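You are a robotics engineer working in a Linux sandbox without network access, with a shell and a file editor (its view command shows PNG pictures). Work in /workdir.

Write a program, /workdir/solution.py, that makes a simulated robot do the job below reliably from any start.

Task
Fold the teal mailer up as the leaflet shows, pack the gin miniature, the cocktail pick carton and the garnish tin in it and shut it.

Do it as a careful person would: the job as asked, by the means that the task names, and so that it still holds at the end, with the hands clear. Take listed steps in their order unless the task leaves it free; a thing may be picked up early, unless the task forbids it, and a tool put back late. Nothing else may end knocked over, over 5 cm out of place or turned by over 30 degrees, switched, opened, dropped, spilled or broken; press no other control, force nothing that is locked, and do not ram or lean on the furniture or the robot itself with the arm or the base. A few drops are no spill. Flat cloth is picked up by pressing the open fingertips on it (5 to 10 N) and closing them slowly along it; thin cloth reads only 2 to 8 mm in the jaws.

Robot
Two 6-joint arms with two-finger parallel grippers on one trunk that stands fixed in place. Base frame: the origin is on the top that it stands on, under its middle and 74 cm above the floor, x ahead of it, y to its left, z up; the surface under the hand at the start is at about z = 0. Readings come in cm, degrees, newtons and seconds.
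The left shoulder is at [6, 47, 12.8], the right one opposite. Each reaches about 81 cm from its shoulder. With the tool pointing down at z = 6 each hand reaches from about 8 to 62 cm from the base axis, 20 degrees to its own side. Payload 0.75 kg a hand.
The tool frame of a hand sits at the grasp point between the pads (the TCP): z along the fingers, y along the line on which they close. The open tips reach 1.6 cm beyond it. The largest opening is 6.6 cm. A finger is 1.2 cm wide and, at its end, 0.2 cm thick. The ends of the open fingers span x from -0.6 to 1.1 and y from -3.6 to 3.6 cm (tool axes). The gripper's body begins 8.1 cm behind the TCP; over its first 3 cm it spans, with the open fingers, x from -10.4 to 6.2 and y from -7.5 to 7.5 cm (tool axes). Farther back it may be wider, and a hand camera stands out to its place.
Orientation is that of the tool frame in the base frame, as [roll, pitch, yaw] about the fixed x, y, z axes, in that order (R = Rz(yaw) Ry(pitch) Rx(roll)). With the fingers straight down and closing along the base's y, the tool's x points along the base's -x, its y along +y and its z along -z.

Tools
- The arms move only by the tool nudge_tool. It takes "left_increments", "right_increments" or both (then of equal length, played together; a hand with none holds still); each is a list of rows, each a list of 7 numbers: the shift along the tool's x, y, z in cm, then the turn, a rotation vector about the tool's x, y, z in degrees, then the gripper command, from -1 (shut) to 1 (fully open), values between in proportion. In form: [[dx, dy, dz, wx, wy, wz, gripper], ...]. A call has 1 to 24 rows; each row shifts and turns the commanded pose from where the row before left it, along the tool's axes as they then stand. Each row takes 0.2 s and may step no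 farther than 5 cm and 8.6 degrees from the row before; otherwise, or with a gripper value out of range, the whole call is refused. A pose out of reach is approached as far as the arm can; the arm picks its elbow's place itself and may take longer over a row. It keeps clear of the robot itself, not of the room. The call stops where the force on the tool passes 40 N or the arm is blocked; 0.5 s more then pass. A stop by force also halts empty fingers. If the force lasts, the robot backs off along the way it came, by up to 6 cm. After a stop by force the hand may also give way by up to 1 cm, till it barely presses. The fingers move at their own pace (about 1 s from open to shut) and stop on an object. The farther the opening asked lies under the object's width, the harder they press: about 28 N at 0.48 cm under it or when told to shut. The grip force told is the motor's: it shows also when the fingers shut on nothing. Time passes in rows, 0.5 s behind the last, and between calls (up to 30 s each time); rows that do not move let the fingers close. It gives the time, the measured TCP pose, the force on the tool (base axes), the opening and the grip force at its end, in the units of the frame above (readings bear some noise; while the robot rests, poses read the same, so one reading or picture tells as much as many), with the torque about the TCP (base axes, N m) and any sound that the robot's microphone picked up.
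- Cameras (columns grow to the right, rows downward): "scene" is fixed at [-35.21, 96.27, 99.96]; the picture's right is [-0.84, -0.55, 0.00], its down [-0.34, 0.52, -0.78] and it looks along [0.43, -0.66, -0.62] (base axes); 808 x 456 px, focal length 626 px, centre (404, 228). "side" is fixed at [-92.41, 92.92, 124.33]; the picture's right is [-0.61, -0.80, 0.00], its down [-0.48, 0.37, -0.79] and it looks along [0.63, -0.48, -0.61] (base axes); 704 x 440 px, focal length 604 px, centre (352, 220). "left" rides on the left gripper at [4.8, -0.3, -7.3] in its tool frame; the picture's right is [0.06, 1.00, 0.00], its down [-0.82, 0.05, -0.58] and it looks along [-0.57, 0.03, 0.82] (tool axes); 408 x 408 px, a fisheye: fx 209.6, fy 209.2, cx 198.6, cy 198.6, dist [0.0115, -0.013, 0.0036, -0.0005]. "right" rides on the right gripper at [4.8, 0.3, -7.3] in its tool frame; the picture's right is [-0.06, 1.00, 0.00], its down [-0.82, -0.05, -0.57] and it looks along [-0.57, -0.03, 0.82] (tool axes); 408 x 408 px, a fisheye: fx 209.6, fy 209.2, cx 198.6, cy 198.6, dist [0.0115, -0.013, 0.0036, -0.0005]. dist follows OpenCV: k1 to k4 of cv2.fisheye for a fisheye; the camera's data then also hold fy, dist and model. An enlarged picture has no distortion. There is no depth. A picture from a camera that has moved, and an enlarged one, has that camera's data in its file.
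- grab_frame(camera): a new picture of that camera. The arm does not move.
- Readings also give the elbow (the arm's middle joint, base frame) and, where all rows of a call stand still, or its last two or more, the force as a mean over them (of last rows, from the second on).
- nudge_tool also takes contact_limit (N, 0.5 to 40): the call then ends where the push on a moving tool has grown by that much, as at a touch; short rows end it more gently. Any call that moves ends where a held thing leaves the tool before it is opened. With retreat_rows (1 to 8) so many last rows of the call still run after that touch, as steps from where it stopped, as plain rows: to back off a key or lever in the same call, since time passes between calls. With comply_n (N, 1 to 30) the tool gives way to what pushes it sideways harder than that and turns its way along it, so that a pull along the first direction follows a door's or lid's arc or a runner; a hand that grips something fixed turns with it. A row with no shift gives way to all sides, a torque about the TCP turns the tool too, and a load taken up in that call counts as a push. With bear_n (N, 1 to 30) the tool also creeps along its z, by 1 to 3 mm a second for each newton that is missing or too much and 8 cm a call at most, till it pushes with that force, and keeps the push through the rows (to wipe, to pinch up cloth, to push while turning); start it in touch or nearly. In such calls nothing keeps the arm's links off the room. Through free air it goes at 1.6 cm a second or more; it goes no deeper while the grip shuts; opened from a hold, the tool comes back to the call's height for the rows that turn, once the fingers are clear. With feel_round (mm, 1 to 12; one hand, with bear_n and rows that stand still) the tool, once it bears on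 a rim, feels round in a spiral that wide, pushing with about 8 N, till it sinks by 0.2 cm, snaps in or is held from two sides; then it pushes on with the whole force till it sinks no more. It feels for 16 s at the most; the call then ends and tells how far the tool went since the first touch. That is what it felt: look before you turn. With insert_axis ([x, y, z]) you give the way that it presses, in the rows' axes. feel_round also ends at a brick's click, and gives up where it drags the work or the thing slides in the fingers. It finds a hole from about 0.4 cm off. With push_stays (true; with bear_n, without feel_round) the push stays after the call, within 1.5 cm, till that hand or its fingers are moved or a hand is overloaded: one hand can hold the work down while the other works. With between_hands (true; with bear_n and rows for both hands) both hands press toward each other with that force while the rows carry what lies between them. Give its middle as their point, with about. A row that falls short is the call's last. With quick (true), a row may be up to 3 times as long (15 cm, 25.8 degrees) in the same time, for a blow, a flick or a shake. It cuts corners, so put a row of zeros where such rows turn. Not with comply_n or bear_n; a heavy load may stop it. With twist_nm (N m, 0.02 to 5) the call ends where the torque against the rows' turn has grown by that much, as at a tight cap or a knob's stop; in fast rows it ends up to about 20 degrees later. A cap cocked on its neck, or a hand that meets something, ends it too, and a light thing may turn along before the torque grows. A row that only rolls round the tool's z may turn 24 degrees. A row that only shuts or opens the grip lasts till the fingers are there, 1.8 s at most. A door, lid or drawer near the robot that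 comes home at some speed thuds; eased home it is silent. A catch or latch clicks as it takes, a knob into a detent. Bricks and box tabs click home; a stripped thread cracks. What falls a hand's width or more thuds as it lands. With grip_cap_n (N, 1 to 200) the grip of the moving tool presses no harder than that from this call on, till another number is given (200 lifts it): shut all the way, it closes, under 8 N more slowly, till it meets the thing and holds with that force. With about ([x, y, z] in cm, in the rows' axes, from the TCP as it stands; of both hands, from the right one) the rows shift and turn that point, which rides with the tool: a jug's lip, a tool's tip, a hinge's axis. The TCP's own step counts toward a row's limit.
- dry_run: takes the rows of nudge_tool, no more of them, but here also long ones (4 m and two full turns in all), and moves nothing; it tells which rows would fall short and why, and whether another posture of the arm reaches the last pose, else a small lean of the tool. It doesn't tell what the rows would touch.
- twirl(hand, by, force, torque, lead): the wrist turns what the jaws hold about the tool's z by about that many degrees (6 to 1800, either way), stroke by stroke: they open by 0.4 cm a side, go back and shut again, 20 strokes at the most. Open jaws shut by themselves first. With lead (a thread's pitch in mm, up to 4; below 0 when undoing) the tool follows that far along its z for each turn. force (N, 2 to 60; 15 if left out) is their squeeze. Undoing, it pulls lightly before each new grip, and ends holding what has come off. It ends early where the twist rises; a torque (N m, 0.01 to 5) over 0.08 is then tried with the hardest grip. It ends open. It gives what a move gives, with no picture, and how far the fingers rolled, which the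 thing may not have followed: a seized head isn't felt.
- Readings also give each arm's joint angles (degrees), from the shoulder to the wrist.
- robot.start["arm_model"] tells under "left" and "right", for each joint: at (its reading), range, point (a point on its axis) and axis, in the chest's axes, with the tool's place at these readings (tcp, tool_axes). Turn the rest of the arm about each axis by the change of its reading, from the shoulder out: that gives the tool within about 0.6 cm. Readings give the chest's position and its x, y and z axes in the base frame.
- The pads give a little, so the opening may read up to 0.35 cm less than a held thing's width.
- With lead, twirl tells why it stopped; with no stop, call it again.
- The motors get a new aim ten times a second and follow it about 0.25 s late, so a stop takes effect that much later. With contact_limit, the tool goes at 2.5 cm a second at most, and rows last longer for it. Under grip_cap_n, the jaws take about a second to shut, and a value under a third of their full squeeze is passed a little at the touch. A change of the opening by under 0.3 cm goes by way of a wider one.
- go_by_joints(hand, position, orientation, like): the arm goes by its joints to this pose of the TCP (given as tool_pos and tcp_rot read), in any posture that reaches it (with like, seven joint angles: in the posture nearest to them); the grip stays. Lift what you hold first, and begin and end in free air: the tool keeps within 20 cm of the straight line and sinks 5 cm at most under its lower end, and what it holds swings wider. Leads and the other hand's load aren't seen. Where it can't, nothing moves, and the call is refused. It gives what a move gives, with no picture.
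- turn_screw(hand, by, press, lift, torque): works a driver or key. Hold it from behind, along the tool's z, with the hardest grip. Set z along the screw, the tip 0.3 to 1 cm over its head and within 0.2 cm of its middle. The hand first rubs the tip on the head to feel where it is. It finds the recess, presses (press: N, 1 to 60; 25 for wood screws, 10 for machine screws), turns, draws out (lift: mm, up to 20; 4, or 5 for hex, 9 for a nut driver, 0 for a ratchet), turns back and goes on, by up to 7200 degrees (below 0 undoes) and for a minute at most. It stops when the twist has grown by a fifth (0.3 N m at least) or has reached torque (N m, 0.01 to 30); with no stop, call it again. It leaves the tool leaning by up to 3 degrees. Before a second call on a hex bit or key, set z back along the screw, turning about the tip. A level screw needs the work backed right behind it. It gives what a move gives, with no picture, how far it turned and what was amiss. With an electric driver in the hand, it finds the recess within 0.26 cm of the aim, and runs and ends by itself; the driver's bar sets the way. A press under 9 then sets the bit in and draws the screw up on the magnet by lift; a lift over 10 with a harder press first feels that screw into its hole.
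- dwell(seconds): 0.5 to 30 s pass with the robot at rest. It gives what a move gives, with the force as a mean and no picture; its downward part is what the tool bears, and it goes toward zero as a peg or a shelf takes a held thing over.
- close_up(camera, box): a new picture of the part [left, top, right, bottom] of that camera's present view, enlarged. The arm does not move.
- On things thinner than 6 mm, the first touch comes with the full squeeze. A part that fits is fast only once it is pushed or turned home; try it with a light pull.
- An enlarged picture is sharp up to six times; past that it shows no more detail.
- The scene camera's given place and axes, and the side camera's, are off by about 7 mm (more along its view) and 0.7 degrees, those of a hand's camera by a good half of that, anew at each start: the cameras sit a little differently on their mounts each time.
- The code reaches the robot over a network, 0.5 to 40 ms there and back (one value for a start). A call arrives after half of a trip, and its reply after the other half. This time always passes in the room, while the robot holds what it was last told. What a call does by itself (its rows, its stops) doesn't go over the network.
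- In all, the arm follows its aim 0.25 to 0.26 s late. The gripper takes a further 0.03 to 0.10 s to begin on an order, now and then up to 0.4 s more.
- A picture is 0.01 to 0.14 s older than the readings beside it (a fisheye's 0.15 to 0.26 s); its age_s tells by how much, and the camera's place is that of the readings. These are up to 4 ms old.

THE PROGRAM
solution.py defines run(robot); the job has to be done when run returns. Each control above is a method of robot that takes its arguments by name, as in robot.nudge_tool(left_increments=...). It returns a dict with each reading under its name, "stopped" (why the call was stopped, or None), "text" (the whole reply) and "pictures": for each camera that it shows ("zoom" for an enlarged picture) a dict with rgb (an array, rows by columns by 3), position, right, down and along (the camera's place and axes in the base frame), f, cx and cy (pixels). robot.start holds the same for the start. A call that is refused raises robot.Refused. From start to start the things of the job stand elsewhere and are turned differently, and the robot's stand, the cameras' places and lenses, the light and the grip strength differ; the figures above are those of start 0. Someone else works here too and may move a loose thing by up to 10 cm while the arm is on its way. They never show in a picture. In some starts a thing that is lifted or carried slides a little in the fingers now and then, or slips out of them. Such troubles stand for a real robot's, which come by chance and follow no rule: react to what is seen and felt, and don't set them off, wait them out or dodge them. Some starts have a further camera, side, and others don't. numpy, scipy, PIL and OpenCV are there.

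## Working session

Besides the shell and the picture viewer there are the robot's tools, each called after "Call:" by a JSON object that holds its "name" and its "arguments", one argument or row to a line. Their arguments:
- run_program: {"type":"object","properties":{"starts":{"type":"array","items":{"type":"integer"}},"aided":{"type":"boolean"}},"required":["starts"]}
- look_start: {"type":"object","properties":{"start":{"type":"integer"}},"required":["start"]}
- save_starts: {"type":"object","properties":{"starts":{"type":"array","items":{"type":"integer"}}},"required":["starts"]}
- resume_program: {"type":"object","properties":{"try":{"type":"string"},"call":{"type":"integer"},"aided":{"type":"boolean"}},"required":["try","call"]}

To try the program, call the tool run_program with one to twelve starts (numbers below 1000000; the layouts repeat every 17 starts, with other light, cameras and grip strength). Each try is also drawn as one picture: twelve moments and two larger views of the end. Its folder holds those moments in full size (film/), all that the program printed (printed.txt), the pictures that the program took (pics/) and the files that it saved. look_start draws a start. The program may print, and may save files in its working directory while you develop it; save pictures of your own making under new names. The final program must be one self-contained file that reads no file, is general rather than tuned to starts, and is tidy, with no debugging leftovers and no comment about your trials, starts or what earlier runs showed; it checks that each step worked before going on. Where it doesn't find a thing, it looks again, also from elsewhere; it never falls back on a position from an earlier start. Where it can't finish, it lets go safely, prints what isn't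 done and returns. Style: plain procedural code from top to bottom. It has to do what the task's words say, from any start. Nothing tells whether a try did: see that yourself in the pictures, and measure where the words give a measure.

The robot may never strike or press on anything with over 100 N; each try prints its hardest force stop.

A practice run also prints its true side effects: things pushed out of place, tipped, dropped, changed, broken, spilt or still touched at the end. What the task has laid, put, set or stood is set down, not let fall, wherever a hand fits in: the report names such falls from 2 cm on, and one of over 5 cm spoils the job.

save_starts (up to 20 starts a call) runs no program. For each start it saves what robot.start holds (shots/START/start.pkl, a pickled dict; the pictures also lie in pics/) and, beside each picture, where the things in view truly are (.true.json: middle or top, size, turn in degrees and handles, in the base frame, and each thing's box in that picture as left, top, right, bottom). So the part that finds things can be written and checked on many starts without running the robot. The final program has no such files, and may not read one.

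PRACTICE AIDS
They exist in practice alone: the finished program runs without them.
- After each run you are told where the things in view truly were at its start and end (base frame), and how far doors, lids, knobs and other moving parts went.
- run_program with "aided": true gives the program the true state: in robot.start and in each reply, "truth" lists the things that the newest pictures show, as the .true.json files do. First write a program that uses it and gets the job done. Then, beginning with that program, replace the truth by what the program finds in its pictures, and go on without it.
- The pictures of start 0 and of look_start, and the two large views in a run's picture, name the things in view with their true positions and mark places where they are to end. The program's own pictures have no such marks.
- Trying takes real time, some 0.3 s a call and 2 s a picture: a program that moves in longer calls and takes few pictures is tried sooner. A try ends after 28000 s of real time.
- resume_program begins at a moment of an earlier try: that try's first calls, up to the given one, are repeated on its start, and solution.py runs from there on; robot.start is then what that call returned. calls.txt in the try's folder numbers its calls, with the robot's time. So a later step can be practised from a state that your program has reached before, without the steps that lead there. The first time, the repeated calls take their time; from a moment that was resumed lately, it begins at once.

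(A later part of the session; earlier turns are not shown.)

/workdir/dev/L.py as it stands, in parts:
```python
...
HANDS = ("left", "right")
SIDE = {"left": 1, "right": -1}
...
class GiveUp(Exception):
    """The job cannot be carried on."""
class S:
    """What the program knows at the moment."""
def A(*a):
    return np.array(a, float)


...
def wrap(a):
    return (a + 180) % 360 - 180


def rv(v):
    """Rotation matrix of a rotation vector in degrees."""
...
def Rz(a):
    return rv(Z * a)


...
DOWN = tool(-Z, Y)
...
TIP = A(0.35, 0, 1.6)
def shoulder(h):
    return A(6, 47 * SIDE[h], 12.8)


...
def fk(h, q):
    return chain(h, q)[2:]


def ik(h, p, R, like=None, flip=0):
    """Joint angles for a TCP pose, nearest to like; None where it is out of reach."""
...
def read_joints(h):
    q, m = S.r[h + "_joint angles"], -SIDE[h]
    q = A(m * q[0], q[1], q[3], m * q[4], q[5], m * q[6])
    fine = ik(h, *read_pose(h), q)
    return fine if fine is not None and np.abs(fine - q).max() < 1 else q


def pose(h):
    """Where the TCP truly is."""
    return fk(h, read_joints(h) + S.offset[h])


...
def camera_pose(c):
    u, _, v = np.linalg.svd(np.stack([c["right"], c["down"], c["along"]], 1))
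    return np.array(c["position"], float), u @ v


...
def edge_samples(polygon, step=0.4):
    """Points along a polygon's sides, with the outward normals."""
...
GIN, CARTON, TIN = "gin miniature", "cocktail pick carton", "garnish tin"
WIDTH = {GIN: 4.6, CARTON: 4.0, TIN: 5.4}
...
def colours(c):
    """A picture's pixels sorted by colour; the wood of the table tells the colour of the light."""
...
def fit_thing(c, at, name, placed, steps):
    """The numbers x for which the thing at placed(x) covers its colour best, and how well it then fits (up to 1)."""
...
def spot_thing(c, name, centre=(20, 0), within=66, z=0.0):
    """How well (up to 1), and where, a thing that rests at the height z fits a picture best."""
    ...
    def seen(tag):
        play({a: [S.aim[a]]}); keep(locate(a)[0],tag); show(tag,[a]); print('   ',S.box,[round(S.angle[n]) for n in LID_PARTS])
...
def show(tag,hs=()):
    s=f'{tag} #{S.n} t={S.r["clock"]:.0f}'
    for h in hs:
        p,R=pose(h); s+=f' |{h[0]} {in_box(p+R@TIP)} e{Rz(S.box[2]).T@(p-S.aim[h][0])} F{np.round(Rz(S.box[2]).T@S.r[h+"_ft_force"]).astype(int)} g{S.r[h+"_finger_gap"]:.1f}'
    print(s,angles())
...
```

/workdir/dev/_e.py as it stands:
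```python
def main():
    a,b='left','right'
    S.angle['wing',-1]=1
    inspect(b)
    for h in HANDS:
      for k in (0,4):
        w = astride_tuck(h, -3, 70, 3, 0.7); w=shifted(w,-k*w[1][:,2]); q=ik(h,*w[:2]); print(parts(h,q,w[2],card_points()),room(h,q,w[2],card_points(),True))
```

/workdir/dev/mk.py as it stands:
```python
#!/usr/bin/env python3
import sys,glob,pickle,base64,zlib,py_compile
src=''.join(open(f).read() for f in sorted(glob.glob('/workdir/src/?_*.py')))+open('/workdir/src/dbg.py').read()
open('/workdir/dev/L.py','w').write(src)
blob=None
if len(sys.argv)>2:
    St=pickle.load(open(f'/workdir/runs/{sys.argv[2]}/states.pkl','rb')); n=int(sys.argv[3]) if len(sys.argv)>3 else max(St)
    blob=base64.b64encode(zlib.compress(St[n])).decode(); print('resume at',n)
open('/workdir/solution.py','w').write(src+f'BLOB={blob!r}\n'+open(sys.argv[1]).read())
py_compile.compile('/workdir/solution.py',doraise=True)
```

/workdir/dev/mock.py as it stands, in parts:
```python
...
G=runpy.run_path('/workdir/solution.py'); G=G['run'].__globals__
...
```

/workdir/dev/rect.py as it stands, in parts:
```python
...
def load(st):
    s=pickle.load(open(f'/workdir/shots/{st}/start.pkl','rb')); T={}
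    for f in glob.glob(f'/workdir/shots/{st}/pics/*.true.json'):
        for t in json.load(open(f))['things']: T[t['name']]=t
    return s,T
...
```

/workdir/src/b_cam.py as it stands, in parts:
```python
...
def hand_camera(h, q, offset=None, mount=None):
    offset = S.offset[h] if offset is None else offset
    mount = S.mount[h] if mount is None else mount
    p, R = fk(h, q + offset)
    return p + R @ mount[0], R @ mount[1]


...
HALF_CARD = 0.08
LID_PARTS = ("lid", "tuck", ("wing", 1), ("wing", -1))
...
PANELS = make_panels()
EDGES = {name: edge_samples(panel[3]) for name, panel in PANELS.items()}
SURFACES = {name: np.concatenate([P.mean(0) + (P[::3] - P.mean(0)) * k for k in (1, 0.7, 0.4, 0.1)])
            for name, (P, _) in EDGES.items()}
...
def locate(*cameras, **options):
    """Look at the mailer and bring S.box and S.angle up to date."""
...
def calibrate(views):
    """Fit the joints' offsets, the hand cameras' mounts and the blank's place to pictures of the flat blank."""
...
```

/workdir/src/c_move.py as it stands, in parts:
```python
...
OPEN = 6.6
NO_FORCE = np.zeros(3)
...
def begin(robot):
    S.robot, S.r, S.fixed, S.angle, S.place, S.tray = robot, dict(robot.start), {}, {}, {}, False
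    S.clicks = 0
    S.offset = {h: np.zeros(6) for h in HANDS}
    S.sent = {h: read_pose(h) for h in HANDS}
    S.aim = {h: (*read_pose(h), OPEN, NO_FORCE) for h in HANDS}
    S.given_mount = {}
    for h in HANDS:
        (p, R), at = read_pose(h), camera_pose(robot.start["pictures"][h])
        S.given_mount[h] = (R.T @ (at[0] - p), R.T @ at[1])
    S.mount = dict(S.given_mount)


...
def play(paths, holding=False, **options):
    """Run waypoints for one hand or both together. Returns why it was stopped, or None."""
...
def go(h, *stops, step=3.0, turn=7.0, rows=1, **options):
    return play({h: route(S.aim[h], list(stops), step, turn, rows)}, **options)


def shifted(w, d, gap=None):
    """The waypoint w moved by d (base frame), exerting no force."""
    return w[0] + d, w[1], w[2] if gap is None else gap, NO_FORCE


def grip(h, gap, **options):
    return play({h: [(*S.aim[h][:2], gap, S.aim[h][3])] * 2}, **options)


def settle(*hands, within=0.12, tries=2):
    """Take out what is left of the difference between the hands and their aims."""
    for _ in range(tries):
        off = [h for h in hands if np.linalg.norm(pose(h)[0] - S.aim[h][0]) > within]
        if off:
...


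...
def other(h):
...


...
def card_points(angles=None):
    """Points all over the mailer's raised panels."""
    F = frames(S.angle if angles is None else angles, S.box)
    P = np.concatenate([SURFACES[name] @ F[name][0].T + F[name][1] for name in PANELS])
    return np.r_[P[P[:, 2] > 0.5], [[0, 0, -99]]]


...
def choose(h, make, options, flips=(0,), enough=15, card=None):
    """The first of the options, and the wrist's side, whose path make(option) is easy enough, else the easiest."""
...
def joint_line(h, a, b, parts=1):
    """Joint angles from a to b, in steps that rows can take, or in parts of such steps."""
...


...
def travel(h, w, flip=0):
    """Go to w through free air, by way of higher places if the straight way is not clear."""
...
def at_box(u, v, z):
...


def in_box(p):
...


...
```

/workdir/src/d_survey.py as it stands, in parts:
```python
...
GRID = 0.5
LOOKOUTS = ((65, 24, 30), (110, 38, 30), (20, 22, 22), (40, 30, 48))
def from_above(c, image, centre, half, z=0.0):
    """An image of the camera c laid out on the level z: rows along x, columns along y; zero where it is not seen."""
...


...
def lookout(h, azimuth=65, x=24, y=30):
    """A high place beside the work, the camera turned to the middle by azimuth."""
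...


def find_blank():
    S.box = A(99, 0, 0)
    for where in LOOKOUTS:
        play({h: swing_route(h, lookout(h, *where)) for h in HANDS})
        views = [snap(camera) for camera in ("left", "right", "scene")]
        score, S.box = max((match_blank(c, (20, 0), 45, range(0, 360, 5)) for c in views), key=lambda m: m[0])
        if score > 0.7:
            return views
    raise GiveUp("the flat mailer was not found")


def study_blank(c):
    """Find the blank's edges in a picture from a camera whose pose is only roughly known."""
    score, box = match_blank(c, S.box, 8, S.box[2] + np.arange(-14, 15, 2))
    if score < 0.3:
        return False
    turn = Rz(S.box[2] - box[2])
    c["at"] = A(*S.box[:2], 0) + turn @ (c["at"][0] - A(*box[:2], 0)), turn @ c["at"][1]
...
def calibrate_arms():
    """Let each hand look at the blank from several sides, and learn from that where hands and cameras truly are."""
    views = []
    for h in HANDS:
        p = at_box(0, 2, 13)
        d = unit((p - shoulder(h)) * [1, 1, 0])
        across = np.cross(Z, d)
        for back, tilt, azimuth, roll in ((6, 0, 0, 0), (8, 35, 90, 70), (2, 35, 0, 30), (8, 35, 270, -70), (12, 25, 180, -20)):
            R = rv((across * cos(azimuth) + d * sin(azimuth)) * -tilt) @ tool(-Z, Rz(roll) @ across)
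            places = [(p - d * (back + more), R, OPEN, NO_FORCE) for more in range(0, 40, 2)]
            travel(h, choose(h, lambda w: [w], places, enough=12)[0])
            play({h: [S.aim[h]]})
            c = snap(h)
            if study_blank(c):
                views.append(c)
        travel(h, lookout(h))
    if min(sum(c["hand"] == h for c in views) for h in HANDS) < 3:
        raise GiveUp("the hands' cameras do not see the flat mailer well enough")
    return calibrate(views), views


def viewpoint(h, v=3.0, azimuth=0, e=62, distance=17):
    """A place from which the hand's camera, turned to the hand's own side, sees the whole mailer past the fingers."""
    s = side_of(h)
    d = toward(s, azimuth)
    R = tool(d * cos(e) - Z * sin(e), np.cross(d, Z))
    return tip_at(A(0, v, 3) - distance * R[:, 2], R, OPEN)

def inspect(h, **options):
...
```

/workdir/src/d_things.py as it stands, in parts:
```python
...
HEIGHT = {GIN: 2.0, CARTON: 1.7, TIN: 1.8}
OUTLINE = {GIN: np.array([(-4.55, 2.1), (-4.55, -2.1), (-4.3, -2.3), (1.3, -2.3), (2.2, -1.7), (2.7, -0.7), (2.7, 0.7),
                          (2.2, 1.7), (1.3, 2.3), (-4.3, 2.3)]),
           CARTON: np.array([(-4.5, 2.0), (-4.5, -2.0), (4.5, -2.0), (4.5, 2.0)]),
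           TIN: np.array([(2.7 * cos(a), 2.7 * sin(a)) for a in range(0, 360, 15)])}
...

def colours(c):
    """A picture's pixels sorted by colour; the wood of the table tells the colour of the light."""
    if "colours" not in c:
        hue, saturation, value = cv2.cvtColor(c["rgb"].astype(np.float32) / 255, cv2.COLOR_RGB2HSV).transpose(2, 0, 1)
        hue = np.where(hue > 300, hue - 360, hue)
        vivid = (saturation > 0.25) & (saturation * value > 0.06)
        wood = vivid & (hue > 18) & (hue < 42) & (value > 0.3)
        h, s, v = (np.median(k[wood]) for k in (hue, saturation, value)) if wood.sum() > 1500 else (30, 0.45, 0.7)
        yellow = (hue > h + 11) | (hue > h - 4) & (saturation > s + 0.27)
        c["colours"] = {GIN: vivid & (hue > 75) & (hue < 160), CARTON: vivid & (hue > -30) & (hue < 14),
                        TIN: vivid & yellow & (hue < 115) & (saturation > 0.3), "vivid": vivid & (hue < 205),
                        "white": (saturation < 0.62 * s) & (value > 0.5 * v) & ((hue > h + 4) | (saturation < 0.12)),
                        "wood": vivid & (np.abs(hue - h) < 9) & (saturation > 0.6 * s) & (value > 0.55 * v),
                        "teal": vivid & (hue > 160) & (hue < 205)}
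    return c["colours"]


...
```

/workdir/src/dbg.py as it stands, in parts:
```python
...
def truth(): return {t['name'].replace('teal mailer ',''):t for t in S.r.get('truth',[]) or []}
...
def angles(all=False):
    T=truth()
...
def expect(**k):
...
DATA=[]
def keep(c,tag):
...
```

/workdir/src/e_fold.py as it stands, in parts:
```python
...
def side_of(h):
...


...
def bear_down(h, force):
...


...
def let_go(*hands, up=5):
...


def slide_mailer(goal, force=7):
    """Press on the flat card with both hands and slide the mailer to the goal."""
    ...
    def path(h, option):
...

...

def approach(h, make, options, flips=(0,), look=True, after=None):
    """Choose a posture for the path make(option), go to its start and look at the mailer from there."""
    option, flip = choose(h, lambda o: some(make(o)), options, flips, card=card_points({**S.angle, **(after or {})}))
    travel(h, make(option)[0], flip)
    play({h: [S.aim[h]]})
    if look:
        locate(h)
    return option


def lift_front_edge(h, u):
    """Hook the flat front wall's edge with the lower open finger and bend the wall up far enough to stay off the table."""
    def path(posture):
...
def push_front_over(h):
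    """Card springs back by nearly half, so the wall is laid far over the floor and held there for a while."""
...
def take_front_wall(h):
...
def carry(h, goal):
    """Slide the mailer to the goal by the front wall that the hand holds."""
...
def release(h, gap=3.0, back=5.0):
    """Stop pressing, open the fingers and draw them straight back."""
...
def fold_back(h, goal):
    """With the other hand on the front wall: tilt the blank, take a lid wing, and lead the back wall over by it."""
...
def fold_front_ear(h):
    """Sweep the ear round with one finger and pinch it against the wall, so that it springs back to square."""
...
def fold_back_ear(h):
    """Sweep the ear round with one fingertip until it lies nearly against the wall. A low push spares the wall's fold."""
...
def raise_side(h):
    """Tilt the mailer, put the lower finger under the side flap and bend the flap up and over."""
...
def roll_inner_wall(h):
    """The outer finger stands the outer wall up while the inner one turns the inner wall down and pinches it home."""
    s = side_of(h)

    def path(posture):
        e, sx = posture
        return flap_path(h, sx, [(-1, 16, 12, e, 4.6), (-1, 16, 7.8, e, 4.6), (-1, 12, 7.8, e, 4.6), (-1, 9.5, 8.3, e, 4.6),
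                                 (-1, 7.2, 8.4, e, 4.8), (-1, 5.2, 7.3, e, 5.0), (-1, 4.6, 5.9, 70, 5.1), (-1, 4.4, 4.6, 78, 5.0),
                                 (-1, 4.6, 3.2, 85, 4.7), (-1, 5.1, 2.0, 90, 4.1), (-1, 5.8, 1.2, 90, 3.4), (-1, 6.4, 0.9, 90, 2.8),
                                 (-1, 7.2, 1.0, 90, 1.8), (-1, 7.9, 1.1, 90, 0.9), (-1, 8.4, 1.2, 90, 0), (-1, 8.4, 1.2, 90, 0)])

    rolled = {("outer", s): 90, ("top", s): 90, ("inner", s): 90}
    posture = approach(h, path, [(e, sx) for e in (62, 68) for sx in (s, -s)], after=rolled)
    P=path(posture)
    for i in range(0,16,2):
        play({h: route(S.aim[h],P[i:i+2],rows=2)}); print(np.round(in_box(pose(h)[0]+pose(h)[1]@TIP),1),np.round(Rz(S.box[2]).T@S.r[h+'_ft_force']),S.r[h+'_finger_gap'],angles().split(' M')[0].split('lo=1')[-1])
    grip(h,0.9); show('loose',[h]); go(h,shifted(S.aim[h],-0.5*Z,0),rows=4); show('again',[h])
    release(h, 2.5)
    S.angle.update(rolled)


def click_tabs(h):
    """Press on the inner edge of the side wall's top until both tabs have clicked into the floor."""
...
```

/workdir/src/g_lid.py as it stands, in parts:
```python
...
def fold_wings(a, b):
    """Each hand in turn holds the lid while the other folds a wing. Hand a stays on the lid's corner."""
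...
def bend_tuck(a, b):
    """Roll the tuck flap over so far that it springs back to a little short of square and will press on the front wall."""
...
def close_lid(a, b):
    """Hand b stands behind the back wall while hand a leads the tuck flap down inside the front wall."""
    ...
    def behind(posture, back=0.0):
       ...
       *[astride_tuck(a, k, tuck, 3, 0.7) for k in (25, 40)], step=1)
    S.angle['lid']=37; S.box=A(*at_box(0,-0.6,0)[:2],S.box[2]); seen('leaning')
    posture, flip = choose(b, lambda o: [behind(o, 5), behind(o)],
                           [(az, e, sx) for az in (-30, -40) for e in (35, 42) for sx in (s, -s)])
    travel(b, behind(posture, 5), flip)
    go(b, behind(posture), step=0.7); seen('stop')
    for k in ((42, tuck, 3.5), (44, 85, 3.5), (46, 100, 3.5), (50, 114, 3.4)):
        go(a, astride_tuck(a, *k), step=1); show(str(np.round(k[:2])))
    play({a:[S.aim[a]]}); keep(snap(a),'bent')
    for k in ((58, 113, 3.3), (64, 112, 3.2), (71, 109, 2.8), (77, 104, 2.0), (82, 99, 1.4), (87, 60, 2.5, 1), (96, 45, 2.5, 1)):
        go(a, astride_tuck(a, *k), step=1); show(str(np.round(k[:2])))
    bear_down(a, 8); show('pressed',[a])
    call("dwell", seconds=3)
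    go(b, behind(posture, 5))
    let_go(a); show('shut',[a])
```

View /workdir/pics/m.png

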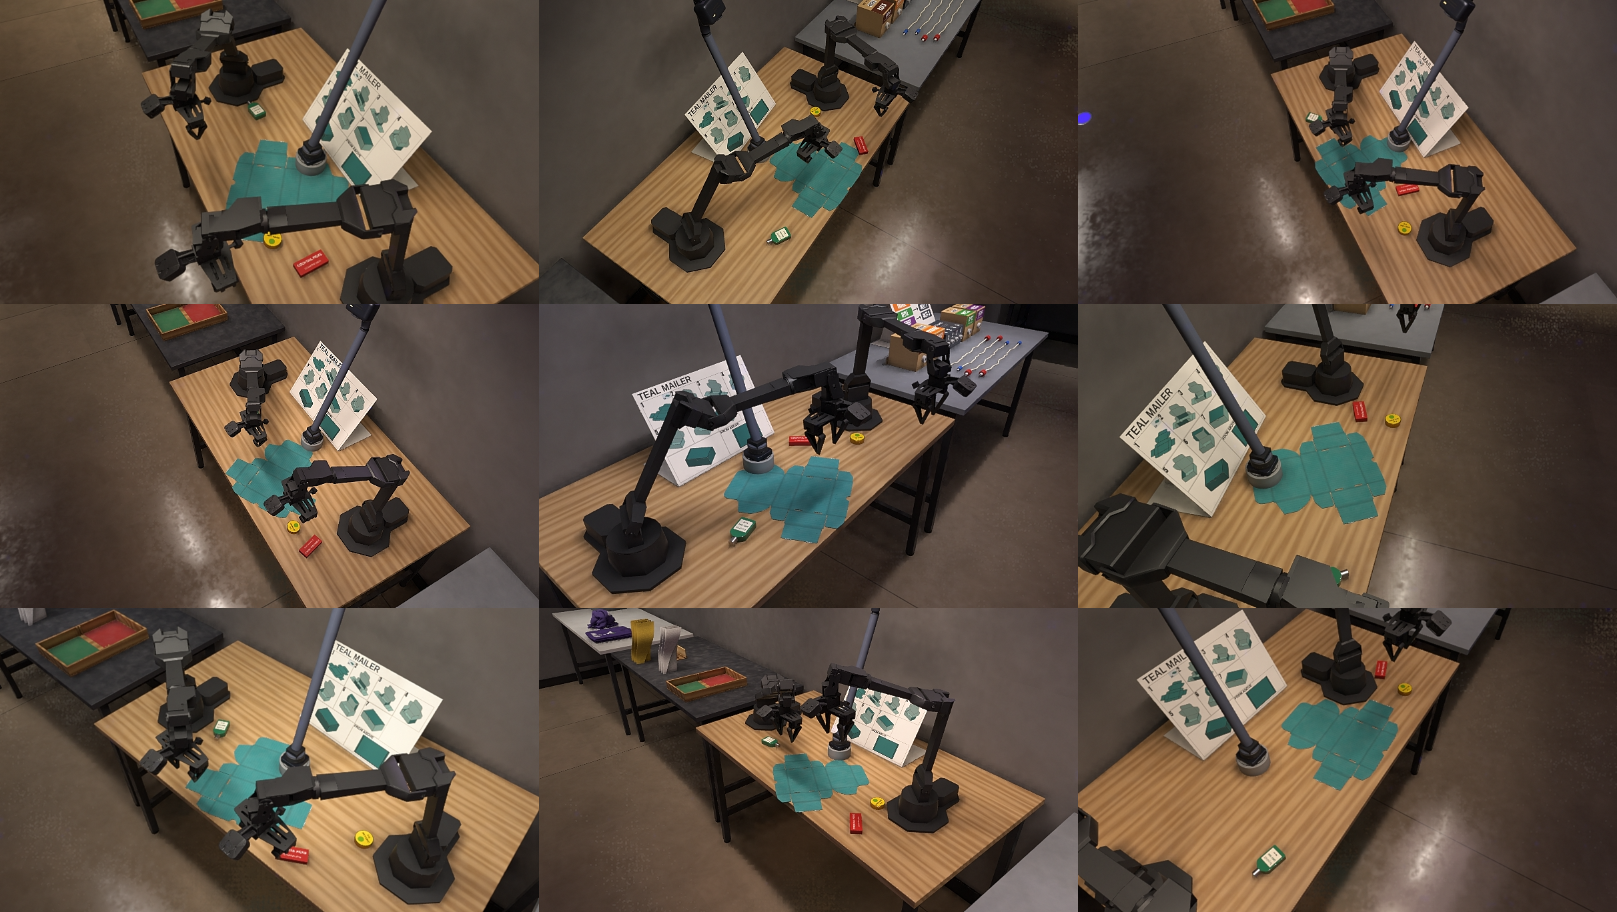

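```bash
cd /workdir && cat >> src/d_survey.py <<'EOF'


def table_edge(views):
    """The x at which the table ends ahead of the robot, and the length of edge (cm) that was seen."""
    votes = 0
    for c in views:
        kind, value = colours(c), c["rgb"].max(2)
        dark = ~kind["wood"] & ~kind["teal"] & (value < 0.62 * np.median(value[kind["wood"]])) if kind["wood"].any() else 0 * value
        wood, dark = (from_above(c, np.float32(image), (45, 0), 35) for image in (kind["wood"], dark))
        votes = np.maximum(votes, wood[:-8] * wood[2:-6] * wood[3:-5] * dark[4:-4] * dark[5:-3] * dark[8:]).astype(np.float32)
    votes = ndi.maximum_filter1d(votes, 3, axis=0).sum(1) + votes.sum(1)
    return 10 + GRID * (votes.argmax() + 3.5), votes.max() * GRID / 2
EOF
echo "def main(): pass" > dev/_e.py; python3 dev/mk.py dev/_e.py; cd dev; cat > t5.py <<'EOF'
from rect import *
for st in range(17):
    s,T=load(st); m=T['teal mailer']; S.box=A(*m['centre'][:2],m['yaw']); out=''
    for cam,c in s['pictures'].items():
        c['at']=camera_pose(c)
        ok=cam in('scene','side') and study_blank(c)
        x,n=table_edge([c]); out+=f' {cam[:2]}{"*" if ok else ""} {x:.1f}({n:.0f})'
    print(st,S.box,out,[T[n]['centre'][:2] for n in WIDTH if n in T])
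EOF
python3 t5.py
```

```text
0 [ 15.7 -13.  -91. ]  sc* 66.2(4) ri 66.8(8) le 45.8(5) si* 68.2(2) [[1.9, 22.0], [25.9, -45.3], [25.8, -33.7]]
1 [ 10.6 -20.3 -71. ]  sc* 67.8(26) ri 39.8(3) le 59.8(5) si* 52.2(1) [[2.7, 14.6], [23.4, -37.0], [23.6, -52.0]]
2 [17.4  1.4 55. ]  sc* 37.2(15) ri 42.2(15) le 54.2(4) si* 37.2(44) [[5.4, -31.6], [18.0, 31.0], [24.2, 19.9]]
3 [25.8  7.5 99. ]  sc* 37.2(30) ri 37.8(11) le 40.8(10) si* 37.2(41) [[4.6, -26.3], [12.7, 31.3], [26.5, 34.9]]
4 [31.5  5.6 90. ]  sc* 42.2(34) ri 39.8(13) le 61.8(4) si* 42.8(25) [[30.1, -28.4], [35.3, 27.5], [7.7, 33.7]]
5 [26.4  5.8 99. ]  sc* 37.2(20) ri 37.2(26) le 44.2(13) si* 63.8(11) [[28.0, -26.6], [8.3, 22.2], [18.1, 36.9]]
6 [ 23.4   2.9 109. ]  sc* 53.8(13) ri 36.2(24) le 47.8(10) si* 38.8(25) [[10.7, -24.0], [4.9, 20.5], [26.8, 31.4]]
7 [ 28.3  10.9 118. ]  sc* 42.8(28) ri 42.2(26) le 52.2(9) si* 16.8(2) [[15.1, -27.8], [28.3, 42.3], [29.8, 32.3]]
8 [ 18.    5.7 113. ]  sc* 42.2(37) ri 44.2(9) le 44.8(12) si* 42.2(58) [[32.2, -26.7], [17.8, 33.8], [22.1, 43.2]]
9 [ 23.1  -0.4 117. ]  sc* 37.2(57) ri 36.2(21) le 57.8(9) si* 37.2(15) [[18.9, -25.9], [1.8, 19.8], [16.2, 33.3]]
10 [ 20.1   9.7 123. ]  sc* 56.2(7) ri 47.8(4) le 38.8(7) si* 37.2(52) [[28.1, -25.4], [18.9, 35.3], [30.7, 33.8]]
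11 [22.3 -3.8 90. ]  sc* 32.2(6) ri 43.8(4) le 77.2(1) si* 31.8(21) [[4.4, -24.8], [4.9, 29.5], [20.1, 25.2]]
12 [ 18.4  -3.7 109. ]  sc* 32.2(44) ri 42.2(5) le 57.8(6) si* 31.8(39) [[4.1, -30.8], [25.3, 19.9], [7.9, 32.2]]
13 [24.6  4.6 84. ]  sc* 37.2(33) ri 37.2(21) le 49.2(6) si* 20.8(5) [[3.3, -22.0], [24.9, 30.1], [11.5, 34.1]]
14 [24.7  5.  60. ]  sc* 38.8(44) ri 38.2(13) le 44.8(13) si* 15.2(4) [[17.7, -25.8], [27.1, 38.0], [13.5, 35.1]]
15 [22.6 25.1 93. ]  sc* 37.2(44) ri 55.8(7) le 46.8(10) si* 36.8(47) [[24.6, -23.8], [12.7, 60.5], [25.6, 55.1]]
16 [ 22.2   5.6 108. ]  sc* 37.2(56) ri 51.2(9) le 44.8(13) si* 37.2(61) [[10.2, -24.8], [15.2, 22.3], [3.3, 22.5]]
```

```bash
cd /workdir && cp -r src src_bak1 && python3 - <<'EOF'
import re
def sub(f,a,b,n=1):
    s=open(f).read(); assert a in s,(f,a); open(f,'w').write(s.replace(a,b) if n==0 else s.replace(a,b,n))
# debug statements onto own lines, marked
for f in ('src/e_fold.py','src/f_pack.py','src/g_lid.py'):
    out=[]
    for l in open(f).read().split('\n'):
        ind=re.match(r' *',l).group()
        m=re.match(r'(.*?); ((show|keep|print)\(.*)$',l)
        if l.strip().startswith(('show(','print(')): out.append(l+' #D')
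        elif m and 'seen' not in l and 'for ' not in l: out+= [m.group(1), ind+m.group(2)+' #D']
        else: out.append(l)
    open(f,'w').write('\n'.join(out))
f='src/e_fold.py'
s=open(f).read(); i=s.index("    P=path(posture)"); j=s.index("    release(h, 2.5)")
s=s[:i]+'''    stops = path(posture)
    for part in (stops[:8], stops[8:]):
        go(h, *part, rows=2)
    show('rolled',[h]) #D
'''+s[j:]
open(f,'w').write(s)
sub('src/c_move.py','''    """Points all over the mailer's raised panels."""''','''    """Points all over the mailer's raised panels, and on the other things that stand up from the table."""''')
sub('src/c_move.py','''    return np.r_[P[P[:, 2] > 0.5], [[0, 0, -99]]]''','''    return np.concatenate([P[P[:, 2] > 0.5], [[0, 0, -99]], *(thing_points(name, at) for name, at in S.place.items())])''')
sub('src/d_things.py','''def colours(c):''','''def thing_points(name, place):
    """Points round a thing's upper edge."""
    return edge_samples(OUTLINE[name], 2)[0] @ Rz(place[2]).T + A(*place[:2], HEIGHT[name])


def colours(c):''')
EOF
sed -n 1,200p src/g_lid.py | grep -n "#D\|seen\|keep"; grep -n "#D" src/e_fold.py src/f_pack.py | wc -l; cat runs/041_start6/printed.txt | tail -20; cat runs/045_start6/printed.txt | tail -30
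```

```text
29:    show('pinched') #D
44:    show('wing a',[a]) #D
47:    show('corner',[a]) #D
51:    show('wing b',[b]) #D
56:    show('wings',[a]) #D
66:    show('wall',[b]) #D
69:    keep(locate(a)[0],'tuck'); print(S.box,[round(S.angle.get(n,0)) for n in LID_PARTS])
73:    show('tuck',[a]) #D
75:    show('rolled',[a]) #D
78:    show('forward',[a]) #D
82:    show('free',[a]) #D
106:    def seen(tag):
107:        play({a: [S.aim[a]]}); keep(locate(a)[0],tag); show(tag,[a]); print('   ',S.box,[round(S.angle[n]) for n in LID_PARTS])
108:    seen('before')
112:    S.angle['lid']=37; S.box=A(*at_box(0,-0.6,0)[:2],S.box[2]); seen('leaning')
116:    go(b, behind(posture), step=0.7); seen('stop')
119:        show(str(np.round(k[:2]))) #D
121:    keep(snap(a),'bent') #D
124:        show(str(np.round(k[:2]))) #D
126:    show('pressed',[a]) #D
130:    show('shut',[a]) #D
15
{'name': 'teal mailer right inner wall', 'centre': [26.6, 8.1, 2.9], 'handles': [[26.6, 8.0, 1.0]], 'moves': 'turns', 'axis': [1.0, -0.02, 0.0], 'pivot': [26.6, 8.1, 5.5], 'now': 92.5, 'shut_open': [90.0, 0.0]}
{'name': 'teal mailer', 'centre': [26.5, 0.0, 0.1], 'size': [17.1, 10.7, 0.2], 'yaw': 89.0, 'tilt': 0, 'foot_top_z': [0.0, 0.2]}
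['stopped', 'text', 'clock', 'chest position', 'chest axes', 'truth', 'pictures', 'arm_model']
swapped #205 t=356 |l [ 4.06 -5.35  2.96] e[ 0.07 -0.01 -0.04] F[ 5  0 21] g0.1 |r [-5.28 -5.98  9.34] e[ 0.37 -0.09  2.17] F[ 6 -5 -2] g3.0 F=90 B=86 lfe=96 lbe=96 li=1 lw=-4 rbe=90 ro=90 rt=87 ri=92 M[26.4, 0.2, 0.1]y88t0
over #215 t=372 F=90 B=86 lfe=96 lbe=96 lo=89 lt=61 li=14 rbe=90 ro=90 rt=87 ri=92 M[26.5, 1.0, 0.1]y88t0
raised #217 t=376 F=90 B=86 lfe=96 lbe=96 lo=47 lt=34 li=1 rbe=90 ro=90 rt=87 ri=92 M[26.5, 1.0, 0.1]y88t0
[-18.   -0.    6.8] [-0. -1.  3.] 4.55 F=90 B=86 lfe=96 lbe=96 lo=47 lt=34 li=1 rbe=90 ro=90 rt=87 ri=92
[-11.5  -0.1   7. ] [-5.  4. -0.] 4.55 F=90 lfe=96 lbe=96 lo=71 lt=39 li=2 lw=-4 rbe=90 ro=90 rt=87 ri=92
[-7.5  0.1  6. ] [-7.  3.  0.] 4.98 F=90 lfe=96 lbe=96 lo=91 lt=57 li=6 lw=-4 rbe=90 ro=90 rt=87 ri=92
[-6.8 -0.1  4.1] [-7.  5. -1.] 4.97 F=90 B=86 lfe=96 lbe=96 lo=91 lt=91 li=10 rbe=90 ro=90 rt=87 ri=92
[-7.1 -0.   1.9] [-7.  3.  1.] 4.07 F=90 B=86 lfe=95 lbe=92 lo=90 lt=101 li=37 rbe=90 ro=90 rt=87 ri=92
[-7.8  0.1  0.9] [10. -4. -2.] 2.82 F=90 B=86 lfe=92 lbe=91 lo=90 lt=101 li=57 rbe=90 ro=90 rt=87 ri=92
  STOP 227 stopped in row 4 (right hand): the held thing left the tool; the commanded pose is now the measured one
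[-8.4 -0.   1.1] [-6.  3. -1.] 0.94 F=90 B=86 lfe=90 lbe=90 lo=90 lt=82 li=97 rbe=90 ro=90 rt=87 ri=92
[-8.4  0.   1.1] [ 1. -2.  1.] 0.51 F=90 B=86 lfe=90 lbe=90 lo=90 lt=84 li=96 rbe=90 ro=90 rt=87 ri=92
loose #230 t=391 |r [-8.38 -0.02  1.14] e[ 0.02 -0.03 -0.06] F[ 6 -3 -1] g0.8 F=90 B=86 lfe=90 lbe=90 lo=90 lt=84 li=95 rbe=90 ro=90 rt=87 ri=92 M[26.7, 1.0, 0.1]y88t0
again #231 t=392 |r [-8.5   0.09  0.45] e[-0.09  0.09 -0.25] F[1 0 4] g0.5 F=90 B=86 lfe=90 lbe=90 lo=90 lt=86 li=95 rbe=90 ro=90 rt=87 ri=92 M[26.6, 0.9, 0.1]y89t0
rolled #233 t=394 F=90 lfe=90 lbe=90 lo=90 lt=86 li=94 lw=-4 rbe=90 ro=90 rt=87 ri=92 M[26.6, 1.0, 0.1]y88t0
free #238 t=403 lfe=90 lbe=90 lo=90 lt=86 li=94 lw=-4 rbe=90 ro=90 rt=87 ri=92 rw=-14 M[27.1, 0.1, 0.1]y89t0
[26.27  0.04 90.22] [-56, -13, -6]
[26.56 -0.06 89.73] [-55, -14, -9]
grip #376 t=562 |r [-5.91 11.06  8.57] e[ 0.1  -0.03 -0.1 ] F[ 0  1 -2] g0.1 F=90 B=85 L=-53 lbe=89 lo=90 lt=88 li=91 lw=-4 rbe=90 rw=-14 M[27.1, -0.2, 0.1]y89t0
up #377 t=565 |r [-6.12  6.77 11.52] e[-0.12  0.06 -0.12] F[-4  4  1] g0.1 F=90 B=85 L=-4 lbe=89 lo=90 lt=88 li=91 lw=-4 rt=93 rw=-14 M[26.9, -0.3, 0.3]y89t1
wing a #382 t=577 |l [ 4.75  5.98 11.72] e[ 0.04 -0.08 -0.02] F[6 0 2] g1.6 B=85 L=-5 lbe=89 lt=88 lw=-4 rbe=90 ro=90 rt=93 ri=87 rw=157 M[27.2, -0.3, 0.3]y89t1
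wing b #386 t=586 |r [-4.72  6.25 11.77] e[-0.02 -0.01  0.06] F[-3  1  1] g1.2 B=85 L=-8 lbe=89 lt=88 lw=-4 rbe=90 ro=90 rt=93 ri=87 rw=168 M[29.2, 1.9, 0.2]y106t1
left #388 t=591 |r [-13.82   2.89  11.24] e[0.18 0.13 0.11] F[ 5 -5 -2] g3.6 B=85 L=19 lbe=89 lt=88 lw=-4 rbe=90 ro=90 rt=92 ri=87 rw=168 M[29.7, 1.0, 0.1]y109t0
```

```bash
cd /workdir && python3 - <<'EOF'
def sub(f,a,b):
    s=open(f).read(); assert a in s,(f,a); open(f,'w').write(s.replace(a,b,1))
f='src/g_lid.py'
sub(f,"""    keep(locate(a)[0],'tuck'); print(S.box,[round(S.angle.get(n,0)) for n in LID_PARTS])""","""    locate(a)""")
sub(f,"""    def seen(tag):
        play({a: [S.aim[a]]}); keep(locate(a)[0],tag); show(tag,[a]); print('   ',S.box,[round(S.angle[n]) for n in LID_PARTS])
    seen('before')
""","""    look(a)
""")
sub(f,"""    S.angle['lid']=37; S.box=A(*at_box(0,-0.6,0)[:2],S.box[2]); seen('leaning')
""","""    S.angle["lid"], S.box = 37, A(*at_box(0, -0.6, 0)[:2], S.box[2])
    look(a)
    show('leaning',[a]) #D
""")
sub(f,"""    go(b, behind(posture), step=0.7); seen('stop')
""","""    go(b, behind(posture), step=0.7)
    look(a)
    show('stop',[b]) #D
""")
sub(f,"""    play({a:[S.aim[a]]})
    keep(snap(a),'bent') #D
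""","""    play({a:[S.aim[a]]}); snap(a) #D
""")
sub(f,"(96, 45, 2.5, 1)","(94.5, 45, 2.5, 1)")
sub(f,"""    play({a: [S.aim[a]]})
    locate(a)""","""    look(a)""")
sub('src/b_cam.py','''    return views


# ---------------------------------------------------------------- self-cal''','''    return views


def look(h, **options):
    """Let the hand come to rest, and locate the mailer with its camera."""
    play({h: [S.aim[h]]})
    return locate(h, **options)[0]


# ---------------------------------------------------------------- self-cal''')
f='src/e_fold.py'
sub(f,"""    play({h: [S.aim[h]]})
    if look:
        locate(h)
""","""    look(h)
""")
sub(f,"flips=(0,), look=True, after=None","flips=(0,), after=None")
s=open(f).read(); s=s.replace("""    play({h: [S.aim[h]]})
    locate(h)
""","    look(h)\n"); open(f,'w').write(s)
sub('src/d_survey.py',"""    play({h: [S.aim[h]]})
    return locate(h, **options)[0]""","""    return look(h, **options)""")
sub('src/d_survey.py','''    return calibrate(views), views''','''    calibrate(views)
    for c in views:
        c["at"] = hand_camera(c["hand"], c["q"])
    for camera in S.fixed_cameras:
        c = snap(camera)
        if study_blank(c):
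            S.fixed[camera] = c["at"]
            views.append(c)
    return views''')
sub('src/c_move.py','''    S.clicks = 0
''','''    S.clicks, S.fixed_cameras = 0, [camera for camera in robot.start["pictures"] if camera not in HANDS]
''')
EOF
cat > src/f_pack.py <<'EOF'


# ---------------------------------------------------------------- handling the things

GRIP_AT = {GIN: -0.7, CARTON: 0.0, TIN: 0.0}
FLOOR = 2 * HALF_CARD


def hand_for(place):
    return "left" if place[1] > 0 else "right"


def find_things(names):
    """Look for things all over the table, from other places too if they are not seen at once."""
    for where in LOOKOUTS:
        for h in HANDS:
            travel(h, lookout(h, *where))
        views = [snap(camera) for camera in (*HANDS, *S.fixed_cameras)]
        for name in list(names):
            quality, place = max((spot_thing(c, name) for c in views), key=lambda m: m[0])
            print('found', name[:3], round(quality, 2), place, truth().get(name, {}).get('centre')) #D
            if quality > 0.55:
                S.place[name], names = place, [n for n in names if n != name]
        if not names:
            return
    raise GiveUp("the %s was not found" % names[0])


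def over_thing(name, place, turn, z, gap):
    """The waypoint for upright fingers on both sides of a thing whose underside is at the height z."""
    R = Rz(place[2] + turn) @ DOWN
    return A(*place[:2], z + 0.4) + Rz(place[2]) @ X * GRIP_AT[name] - R @ TIP, R, gap, NO_FORCE


def look_at(name, h):
    """Bring a thing's place up to date from above it. Returns how far that has changed, or None if it is not there."""
    old = S.place[name]
    quality, new = spot_thing(snap(h), name, old, 14)
    print(' ', name[:3], round(quality, 2), new, truth().get(name, {}).get('centre')) #D
    if quality < 0.45:
        return None
    turn = {GIN: wrap(new[2] - old[2]), CARTON: wrap(2 * (new[2] - old[2])) / 2, TIN: 0}[name]
    S.place[name] = A(*new[:2], old[2] + turn)
    return np.linalg.norm((new - old)[:2]) + abs(turn) / 12


def lower(h, w):
    """Go down gently to w. Returns how far above it the hand has come to rest."""
    go(h, w, step=0.5, contact_limit=16)
    return (pose(h)[0] - w[0])[2]


def holds(name, h):
    return abs(S.r[h + "_finger_gap"] - WIDTH[name] + 0.15) < 0.5


def packed_at(place):
    return S.tray and (np.abs(in_box(A(*place[:2], 0))[:2]) < (7.5, 4.5)).all()


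def pick(name):
    """Take a thing and lift it a little. Returns the hand and its turn against the thing's heading."""
    for _ in range(8):
        h = hand_for(S.place[name])
        gap = WIDTH[name] + 1.2 if packed_at(S.place[name]) else OPEN

        def over(z, turn):
            return over_thing(name, S.place[name], turn, z, gap)

        turns = sorted(range(0, 360, 30 if name == TIN else 180), key=lambda t: abs(wrap(S.place[name][2] + t + 45 * SIDE[h])))
        turn = choose(h, lambda t: [over(0, t), over(8, t)], turns)[0]
        travel(h, over(8, turn))
        play({h: [S.aim[h]]})
        change = look_at(name, h)
        if change is None:
            find_things([name])
        elif change < 4:
            go(h, over(2.8, turn))
            settle(h)
            change = look_at(name, h)
            if change is not None and change < 1:
                go(h, over(2.3, turn))
                if lower(h, over(0, turn)) < 0.7:
                    grip(h, 0)
                    if holds(name, h) and not go(h, shifted(S.aim[h], Z * 1.3), holding=True) and holds(name, h):
                        return h, turn
                    grip(h, gap)
                show('missed',[h]) #D
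            go(h, shifted(S.aim[h], Z * 6))
    raise GiveUp("the %s could not be picked up" % name)


def carry_thing(name, h, w):
    """Carry the held thing to w, close above the table unless something lies on the way. Returns whether it is still held."""
    a, b = (ik(h, *end[:2], read_joints(h)) for end in (S.aim[h], w))
    path = [(*fk(h, q), 0, NO_FORCE) for q in joint_line(h, a, b)]
    others = [thing_points(n, place)[:, :2] for n, place in S.place.items() if n != name and not packed_at(place)]
    z = 3.3 if others and cdist([p[:2] for p, *_ in path], np.concatenate(others)).min() < 6.5 else 1.3
    level = [shifted(step, Z * (z + 0.4 + TIP[2] - step[0][2])) for step in [S.aim[h]] + path]
    return not go(h, *level, w, step=4, turn=8, holding=True) and holds(name, h)


def drop_off(h, name):
    grip(h, WIDTH[name] + 0.6)
    go(h, shifted(S.aim[h], Z * 8), step=2)
    grip(h, OPEN)


def set_aside(name, clear):
    """Move a thing to the nearest free place for which clear(its outline) holds."""
    for _ in range(4):
        h, turn = pick(name)
        old = S.place[name]
        others = np.concatenate([thing_points(n, place) for n, place in S.place.items() if n != name])
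        spots = [A(x, y * SIDE[h], old[2] + d) for x in np.arange(2, min(S.edge, 40) - 5.5, 2) for y in range(28, 56, 2)
                 for d in ((0,) if name == TIN else (0, 30, -30, 60, -60))]
        spots = [p for p in sorted(spots, key=lambda p: np.linalg.norm((p - old) * [1, 1, 0.07]))
                 if clear(thing_points(name, p) + [0.5, -1.5 * SIDE[h], 0]) and np.linalg.norm((p - shoulder(h))[:2]) > 17
                 and cdist(thing_points(name, p), others).min() > 3.5 and cdist([[*p[:2], 2]], others).min() > 6]
        spot = choose(h, lambda p: [over_thing(name, p, turn, z, OPEN) for z in (0, 8)], spots[:40])[0]
        held = carry_thing(name, h, over_thing(name, spot, turn, 1.3, 0))
        if held:
            lower(h, over_thing(name, spot, turn, -0.1, 0))
            S.place[name] = spot
        drop_off(h, name)
        if look_at(name, h) is None:
            find_things([name])
        if clear(thing_points(name, S.place[name])):
            return
    raise GiveUp("the %s could not be moved out of the way" % name)


def slip_in_hand(c, name, h, place, z):
    """How far the held thing lies from where the grip should have it (base frame), from the hand's picture."""
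    (p, R), (q, Q) = pose(h), S.aim[h][:2]
    turn = R @ Q.T
    origin, axes = p + turn @ (A(*place[:2], z) - q), turn @ Rz(place[2])
    x, quality = fit_thing(c, c["at"], name, lambda x: (axes @ rv(Y * x[2]), origin + R[:, 0] * x[0] + Z * x[1]), A(0.5, 0.3, 4))
    print('  slip', x, round(quality, 2)) #D
    return (Q[:, 0] * x[0] + Z * x[1]) * (quality > 0.3)


def put_in(name, h, turn, u, z):
    """Set the held thing down in the tray, u from its middle, on what is z high. Returns whether that worked."""
    s = side_of(h)

    def spot(u):
        return A(*at_box(u, 0.25, 0)[:2], S.box[2] - 90 - turn)

    def over(u, z, slip=0.0):
        return shifted(over_thing(name, spot(u), turn, z, 0), -slip)

    if not carry_thing(name, h, over(21 * s, 2.0)) or go(h, over(15 * s, 6.8), over(u, 6.8), holding=True):
        return False
    for _ in range(3):
        settle(h)
        meant = spot(u)
        c = locate(h)[0]
        if not holds(name, h):
            return False
        slip = slip_in_hand(c, name, h, meant, 6.8)
        go(h, over(u, 5.8, slip))
        settle(h)
        if lower(h, over(u, z - 0.1, slip)) < 0.7:
            break
        show('blocked', [h]) #D
        go(h, over(u, 6.8), step=1.5)
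    else:
        raise GiveUp("the %s does not go into the tray" % name)
    drop_off(h, name)
    quality, S.place[name] = spot_thing(locate(h)[0], name, spot(u), 6, z)
    print('packed', name[:3], round(quality, 2), in_box(A(*S.place[name][:2], 0)), truth().get(name, {}).get('foot_top_z')) #D
    return quality > 0.3 and np.linalg.norm((S.place[name] - spot(u))[:2]) < 1.3


def pack(name, u, z):
    for _ in range(4):
        h, turn = pick(name)
        packed = put_in(name, h, turn, u, z)
        travel(h, lookout(h))
        if packed:
            return
        find_things([name])
    raise GiveUp("the %s could not be packed" % name)
EOF
cat > src/h_run.py <<'EOF'


# ---------------------------------------------------------------- the job

def park(*hands):
    for h in hands:
        travel(h, lookout(h))


def survey():
    find_blank()
    views = calibrate_arms()
    S.edge, seen = table_edge(views)
    print('edge', S.edge, seen, S.box, list(S.fixed)) #D
    find_things([GIN, CARTON, TIN])


def overhang(h):
    """The blank's place with the front wall's edge out over the table's, within the reach of the hand h."""
    return A(S.edge - 8.5, SIDE[h] * max(3, 1.4 * (S.edge - 35)), 90)


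def keeps_clear(goal):
    """A test of whether an outline is out of the way of the blank, as it slides to the goal, and of the folding."""
    outline = np.concatenate([P[::3] for P, _ in EDGES.values()] + list(SURFACES.values()))
    places = np.r_[np.linspace(S.box, S.box + A(*(goal - S.box)[:2], wrap(goal[2] - S.box[2])), 8), np.linspace(goal, (32, 0, 90), 3)]
    card = np.concatenate([outline @ Rz(yaw).T + A(x, y, 0) for x, y, yaw in places])[:, :2]
    return lambda P: cdist(P[:, :2], card).min() > 1.2 and ((np.abs(P[:, 1]) > 24) | (P[:, 0] < 3)).all()


def clear_the_way():
    """Choose the hand that is to lift the front wall, and move what would be in the way."""
    def in_the_way(h):
        clear = keeps_clear(overhang(h))
        return [name for name, place in S.place.items() if not clear(thing_points(name, place))]

    a = min(HANDS, key=lambda h: 20 * len(in_the_way(h)) + abs(overhang(h)[1] - S.box[1]))
    print('lifter', a, overhang(a), in_the_way(a)) #D
    for name in sorted(in_the_way(a), key=lambda name: -abs(S.place[name][1])):
        set_aside(name, keeps_clear(overhang(a)))
        park(*HANDS)
    return a


def place_blank(h, goal):
    for _ in range(6):
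        off = goal - S.box
        if abs(off[0]) < 0.6 and abs(off[1]) < 2.5 and abs(wrap(off[2])) < 2.5:
            return
        slide_mailer(S.box + 1.1 * A(*off[:2], wrap(off[2])))
        travel(h, (at_box(6 * side_of(h), 0, 17), Rz(-65 * SIDE[h]) @ DOWN, OPEN, NO_FORCE))
        look(h, first=24, shift=3)
        print('slid', S.box, angles()) #D
    raise GiveUp("the flat mailer does not slide into place")


def fold_front(a):
    b = other(a)
    place_blank(a, overhang(a))
    park(a)
    lift_front_edge(a, 3 * side_of(a))
    S.angle["front"] = 22
    let_go(b)
    park(a)
    show('EDGE'); expect(F=(12,60)) #D
    push_front_over(a)
    let_go(b)
    park(a)
    show('FRONT'); expect(F=(60,120)) #D


def fold_tray(a):
    b = other(a)
    take_front_wall(b)
    carry(b, A(32, 0, 90))
    fold_back(a, A(min(26, S.edge - 6.5), 0, 90))
    show('BACK'); expect(B=(80,110)) #D
    fold_back_ear(a)
    fold_front_ear(a)
    show('EARS') #D
    change_hands(a)
    fold_back_ear(b)
    fold_front_ear(b)
    show('EARS'); expect(lfe=(80,120),rfe=(80,120),lbe=(80,120),rbe=(80,120)) #D
    raise_side(b)
    roll_inner_wall(b)
    show('SIDE') #D
    change_hands(b)
    raise_side(a)
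    roll_inner_wall(a)
    release(b)
    show('SIDE'); expect(li=(80,110),ri=(80,110)) #D
    S.tray = True
    S.angle = {**{name: 90 for name in PANELS if name not in LID_PARTS and name != "floor"}, "back": 86, "lid": -52,
               "tuck": -3, ("wing", 1): -3, ("wing", -1): -3}
    park(a, b)
    for h in HANDS:
        click_tabs(h)
        park(h)
    show(f'TRAY {S.clicks}') #D


def change_hands(h):
    """The hand h takes over the front wall from the other."""
    take_front_wall(h)
    bear_down(h, 12)
    release(other(h))


def pack_all():
    s = side_of(hand_for(S.place[GIN]))
    pack(GIN, 2.8 * s, FLOOR)
    pack(CARTON, -3.0 * s, FLOOR)
    pack(TIN, -2.8 * s, FLOOR + HEIGHT[CARTON])
    show('PACKED') #D


def shut_lid(a, b):
    inspect(b)
    fold_wings(a, b)
    bend_tuck(a, b)
    inspect(b)
    show('TUCK'); expect(T=(55,90)) #D
    close_lid(a, b)
    park(a)
    S.angle.update(lid=95, tuck=85)
    inspect(b)
    park(b)
    show('END') #D
EOF
python3 - <<'EOF'
s=open('/workdir/src/dbg.py').read()
s+='''
_snap=snap
def snap(camera):
    import inspect as I
    c=_snap(camera)
    if not globals().get('MOCK'):
        DATA.append((f'{S.n} {camera} '+'<'.join(f.function for f in I.stack(0)[1:6] if f.function not in('<listcomp>','<genexpr>','locate','look','main','run')),dict(c),truth(),{h:pose(h) for h in HANDS},getattr(S,'box',np.zeros(3)).copy(),dict(S.angle)))
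    return c
_dump=dump
def dump(): _dump(); pickle.dump(DATA,open('data.pkl','wb'))
'''
open('/workdir/src/dbg.py','w').write(s)
EOF
cat > dev/full.py <<'EOF'
def main():
    survey()
    a = clear_the_way()
    fold_front(a)
    fold_tray(a)
    pack_all()
    shut_lid('left','right')
EOF
cat > dev/mock_extra.py <<'EOF'
def _spot(c,name,centre=None,within=0,z=0):
    t=T[name]; return (1,np.array([*t['centre'][:2],t['yaw']+90*(name==G['GIN'])],float)) if centre is None else (1,np.array(centre))
G['spot_thing']=_spot; G['holds']=lambda *a:True; G['fit_thing']=lambda c,at,n,p,s:(np.zeros(len(s)),1); G['keep']=lambda *a:None
G['table_edge']=lambda v:({0:67,1:67,4:42.2,7:42.2,8:42.2,11:32,12:32}.get(st,37.2),50)
def _sm(goal,*a,_f=G['slide_mailer'],**k):
    S=G['S']; b=S.box.copy(); _f(goal,*a,**k); S.box=b+(S.box-b)/1.1
G['slide_mailer']=_sm
if len(sys.argv)<3: G['print']=lambda *a,**k: None if str(a[0]).startswith((' ','found','packed','edge','slid')) else print(*a)
EOF
python3 dev/mk.py dev/full.py; time python3 dev/mock.py 6
```

```text
lifter left [28.7   3.08 90.  ] ['gin miniature', 'cocktail pick carton']
mock ok t= 670 calls 460
real	0m17.666s
user	0m17.575s
sys	0m0.085s
```

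```bash
cd /workdir && cat > dev/mockall.sh <<'EOF'
#!/bin/bash
cd /workdir; for s in "$@"; do echo $s; done | xargs -P2 -I{} sh -c 'OMP_NUM_THREADS=1 python3 dev/mock.py {} > /tmp/mock_{}.txt 2>&1'
for s in "$@"; do echo "== $s: $(grep -v '^ *\^\|^    [a-zA-Z]\|^Traceback' /tmp/mock_$s.txt | sed 's/File "[^"]*", //' | cut -c1-210 | tail -${N:-9})"; done
EOF
chmod +x dev/mockall.sh; dev/mockall.sh 2 3 4 5 7 8 9 10 11 12 13 14 15 16
```

```text
== 2: lifter left [28.7   3.08 90.  ] ['garnish tin']
mock ok t= 650 calls 441
== 3: lifter left [28.7   3.08 90.  ] ['gin miniature']
mock ok t= 650 calls 441
== 4: lifter left [33.7  10.08 90.  ] ['gin miniature', 'cocktail pick carton']
mock ok t= 663 calls 460
== 5: lifter left [28.7   3.08 90.  ] ['gin miniature', 'cocktail pick carton']
mock ok t= 670 calls 460
== 7: lifter left [33.7  10.08 90.  ] ['gin miniature', 'garnish tin']
mock ok t= 663 calls 460
== 8: lifter left [33.7  10.08 90.  ] ['gin miniature']
mock ok t= 652 calls 442
== 9: lifter right [28.7  -3.08 90.  ] ['gin miniature', 'cocktail pick carton']
mock ok t= 673 calls 460
== 10: lifter left [28.7   3.08 90.  ] ['gin miniature']
mock ok t= 649 calls 441
== 11: lifter right [23.5 -3.  90. ] ['gin miniature', 'garnish tin']
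mock ok t= 668 calls 460
== 12: lifter right [23.5 -3.  90. ] ['cocktail pick carton']
mock ok t= 652 calls 441
== 13: lifter left [28.7   3.08 90.  ] ['gin miniature']
mock ok t= 650 calls 441
== 14:   line 52, in <module>
                                                                     ~~~~^^
  line 20, in __init__
                   ~~~~~~~^^
  line 25, in reply
                                                                                                                                            ~^^^
TypeError: 'NoneType' object is not subscriptable
== 15: lifter left [28.7   3.08 90.  ] ['gin miniature']
mock ok t= 664 calls 443
== 16: lifter left [28.7   3.08 90.  ] ['gin miniature', 'cocktail pick carton', 'garnish tin']
mock ok t= 689 calls 479
```

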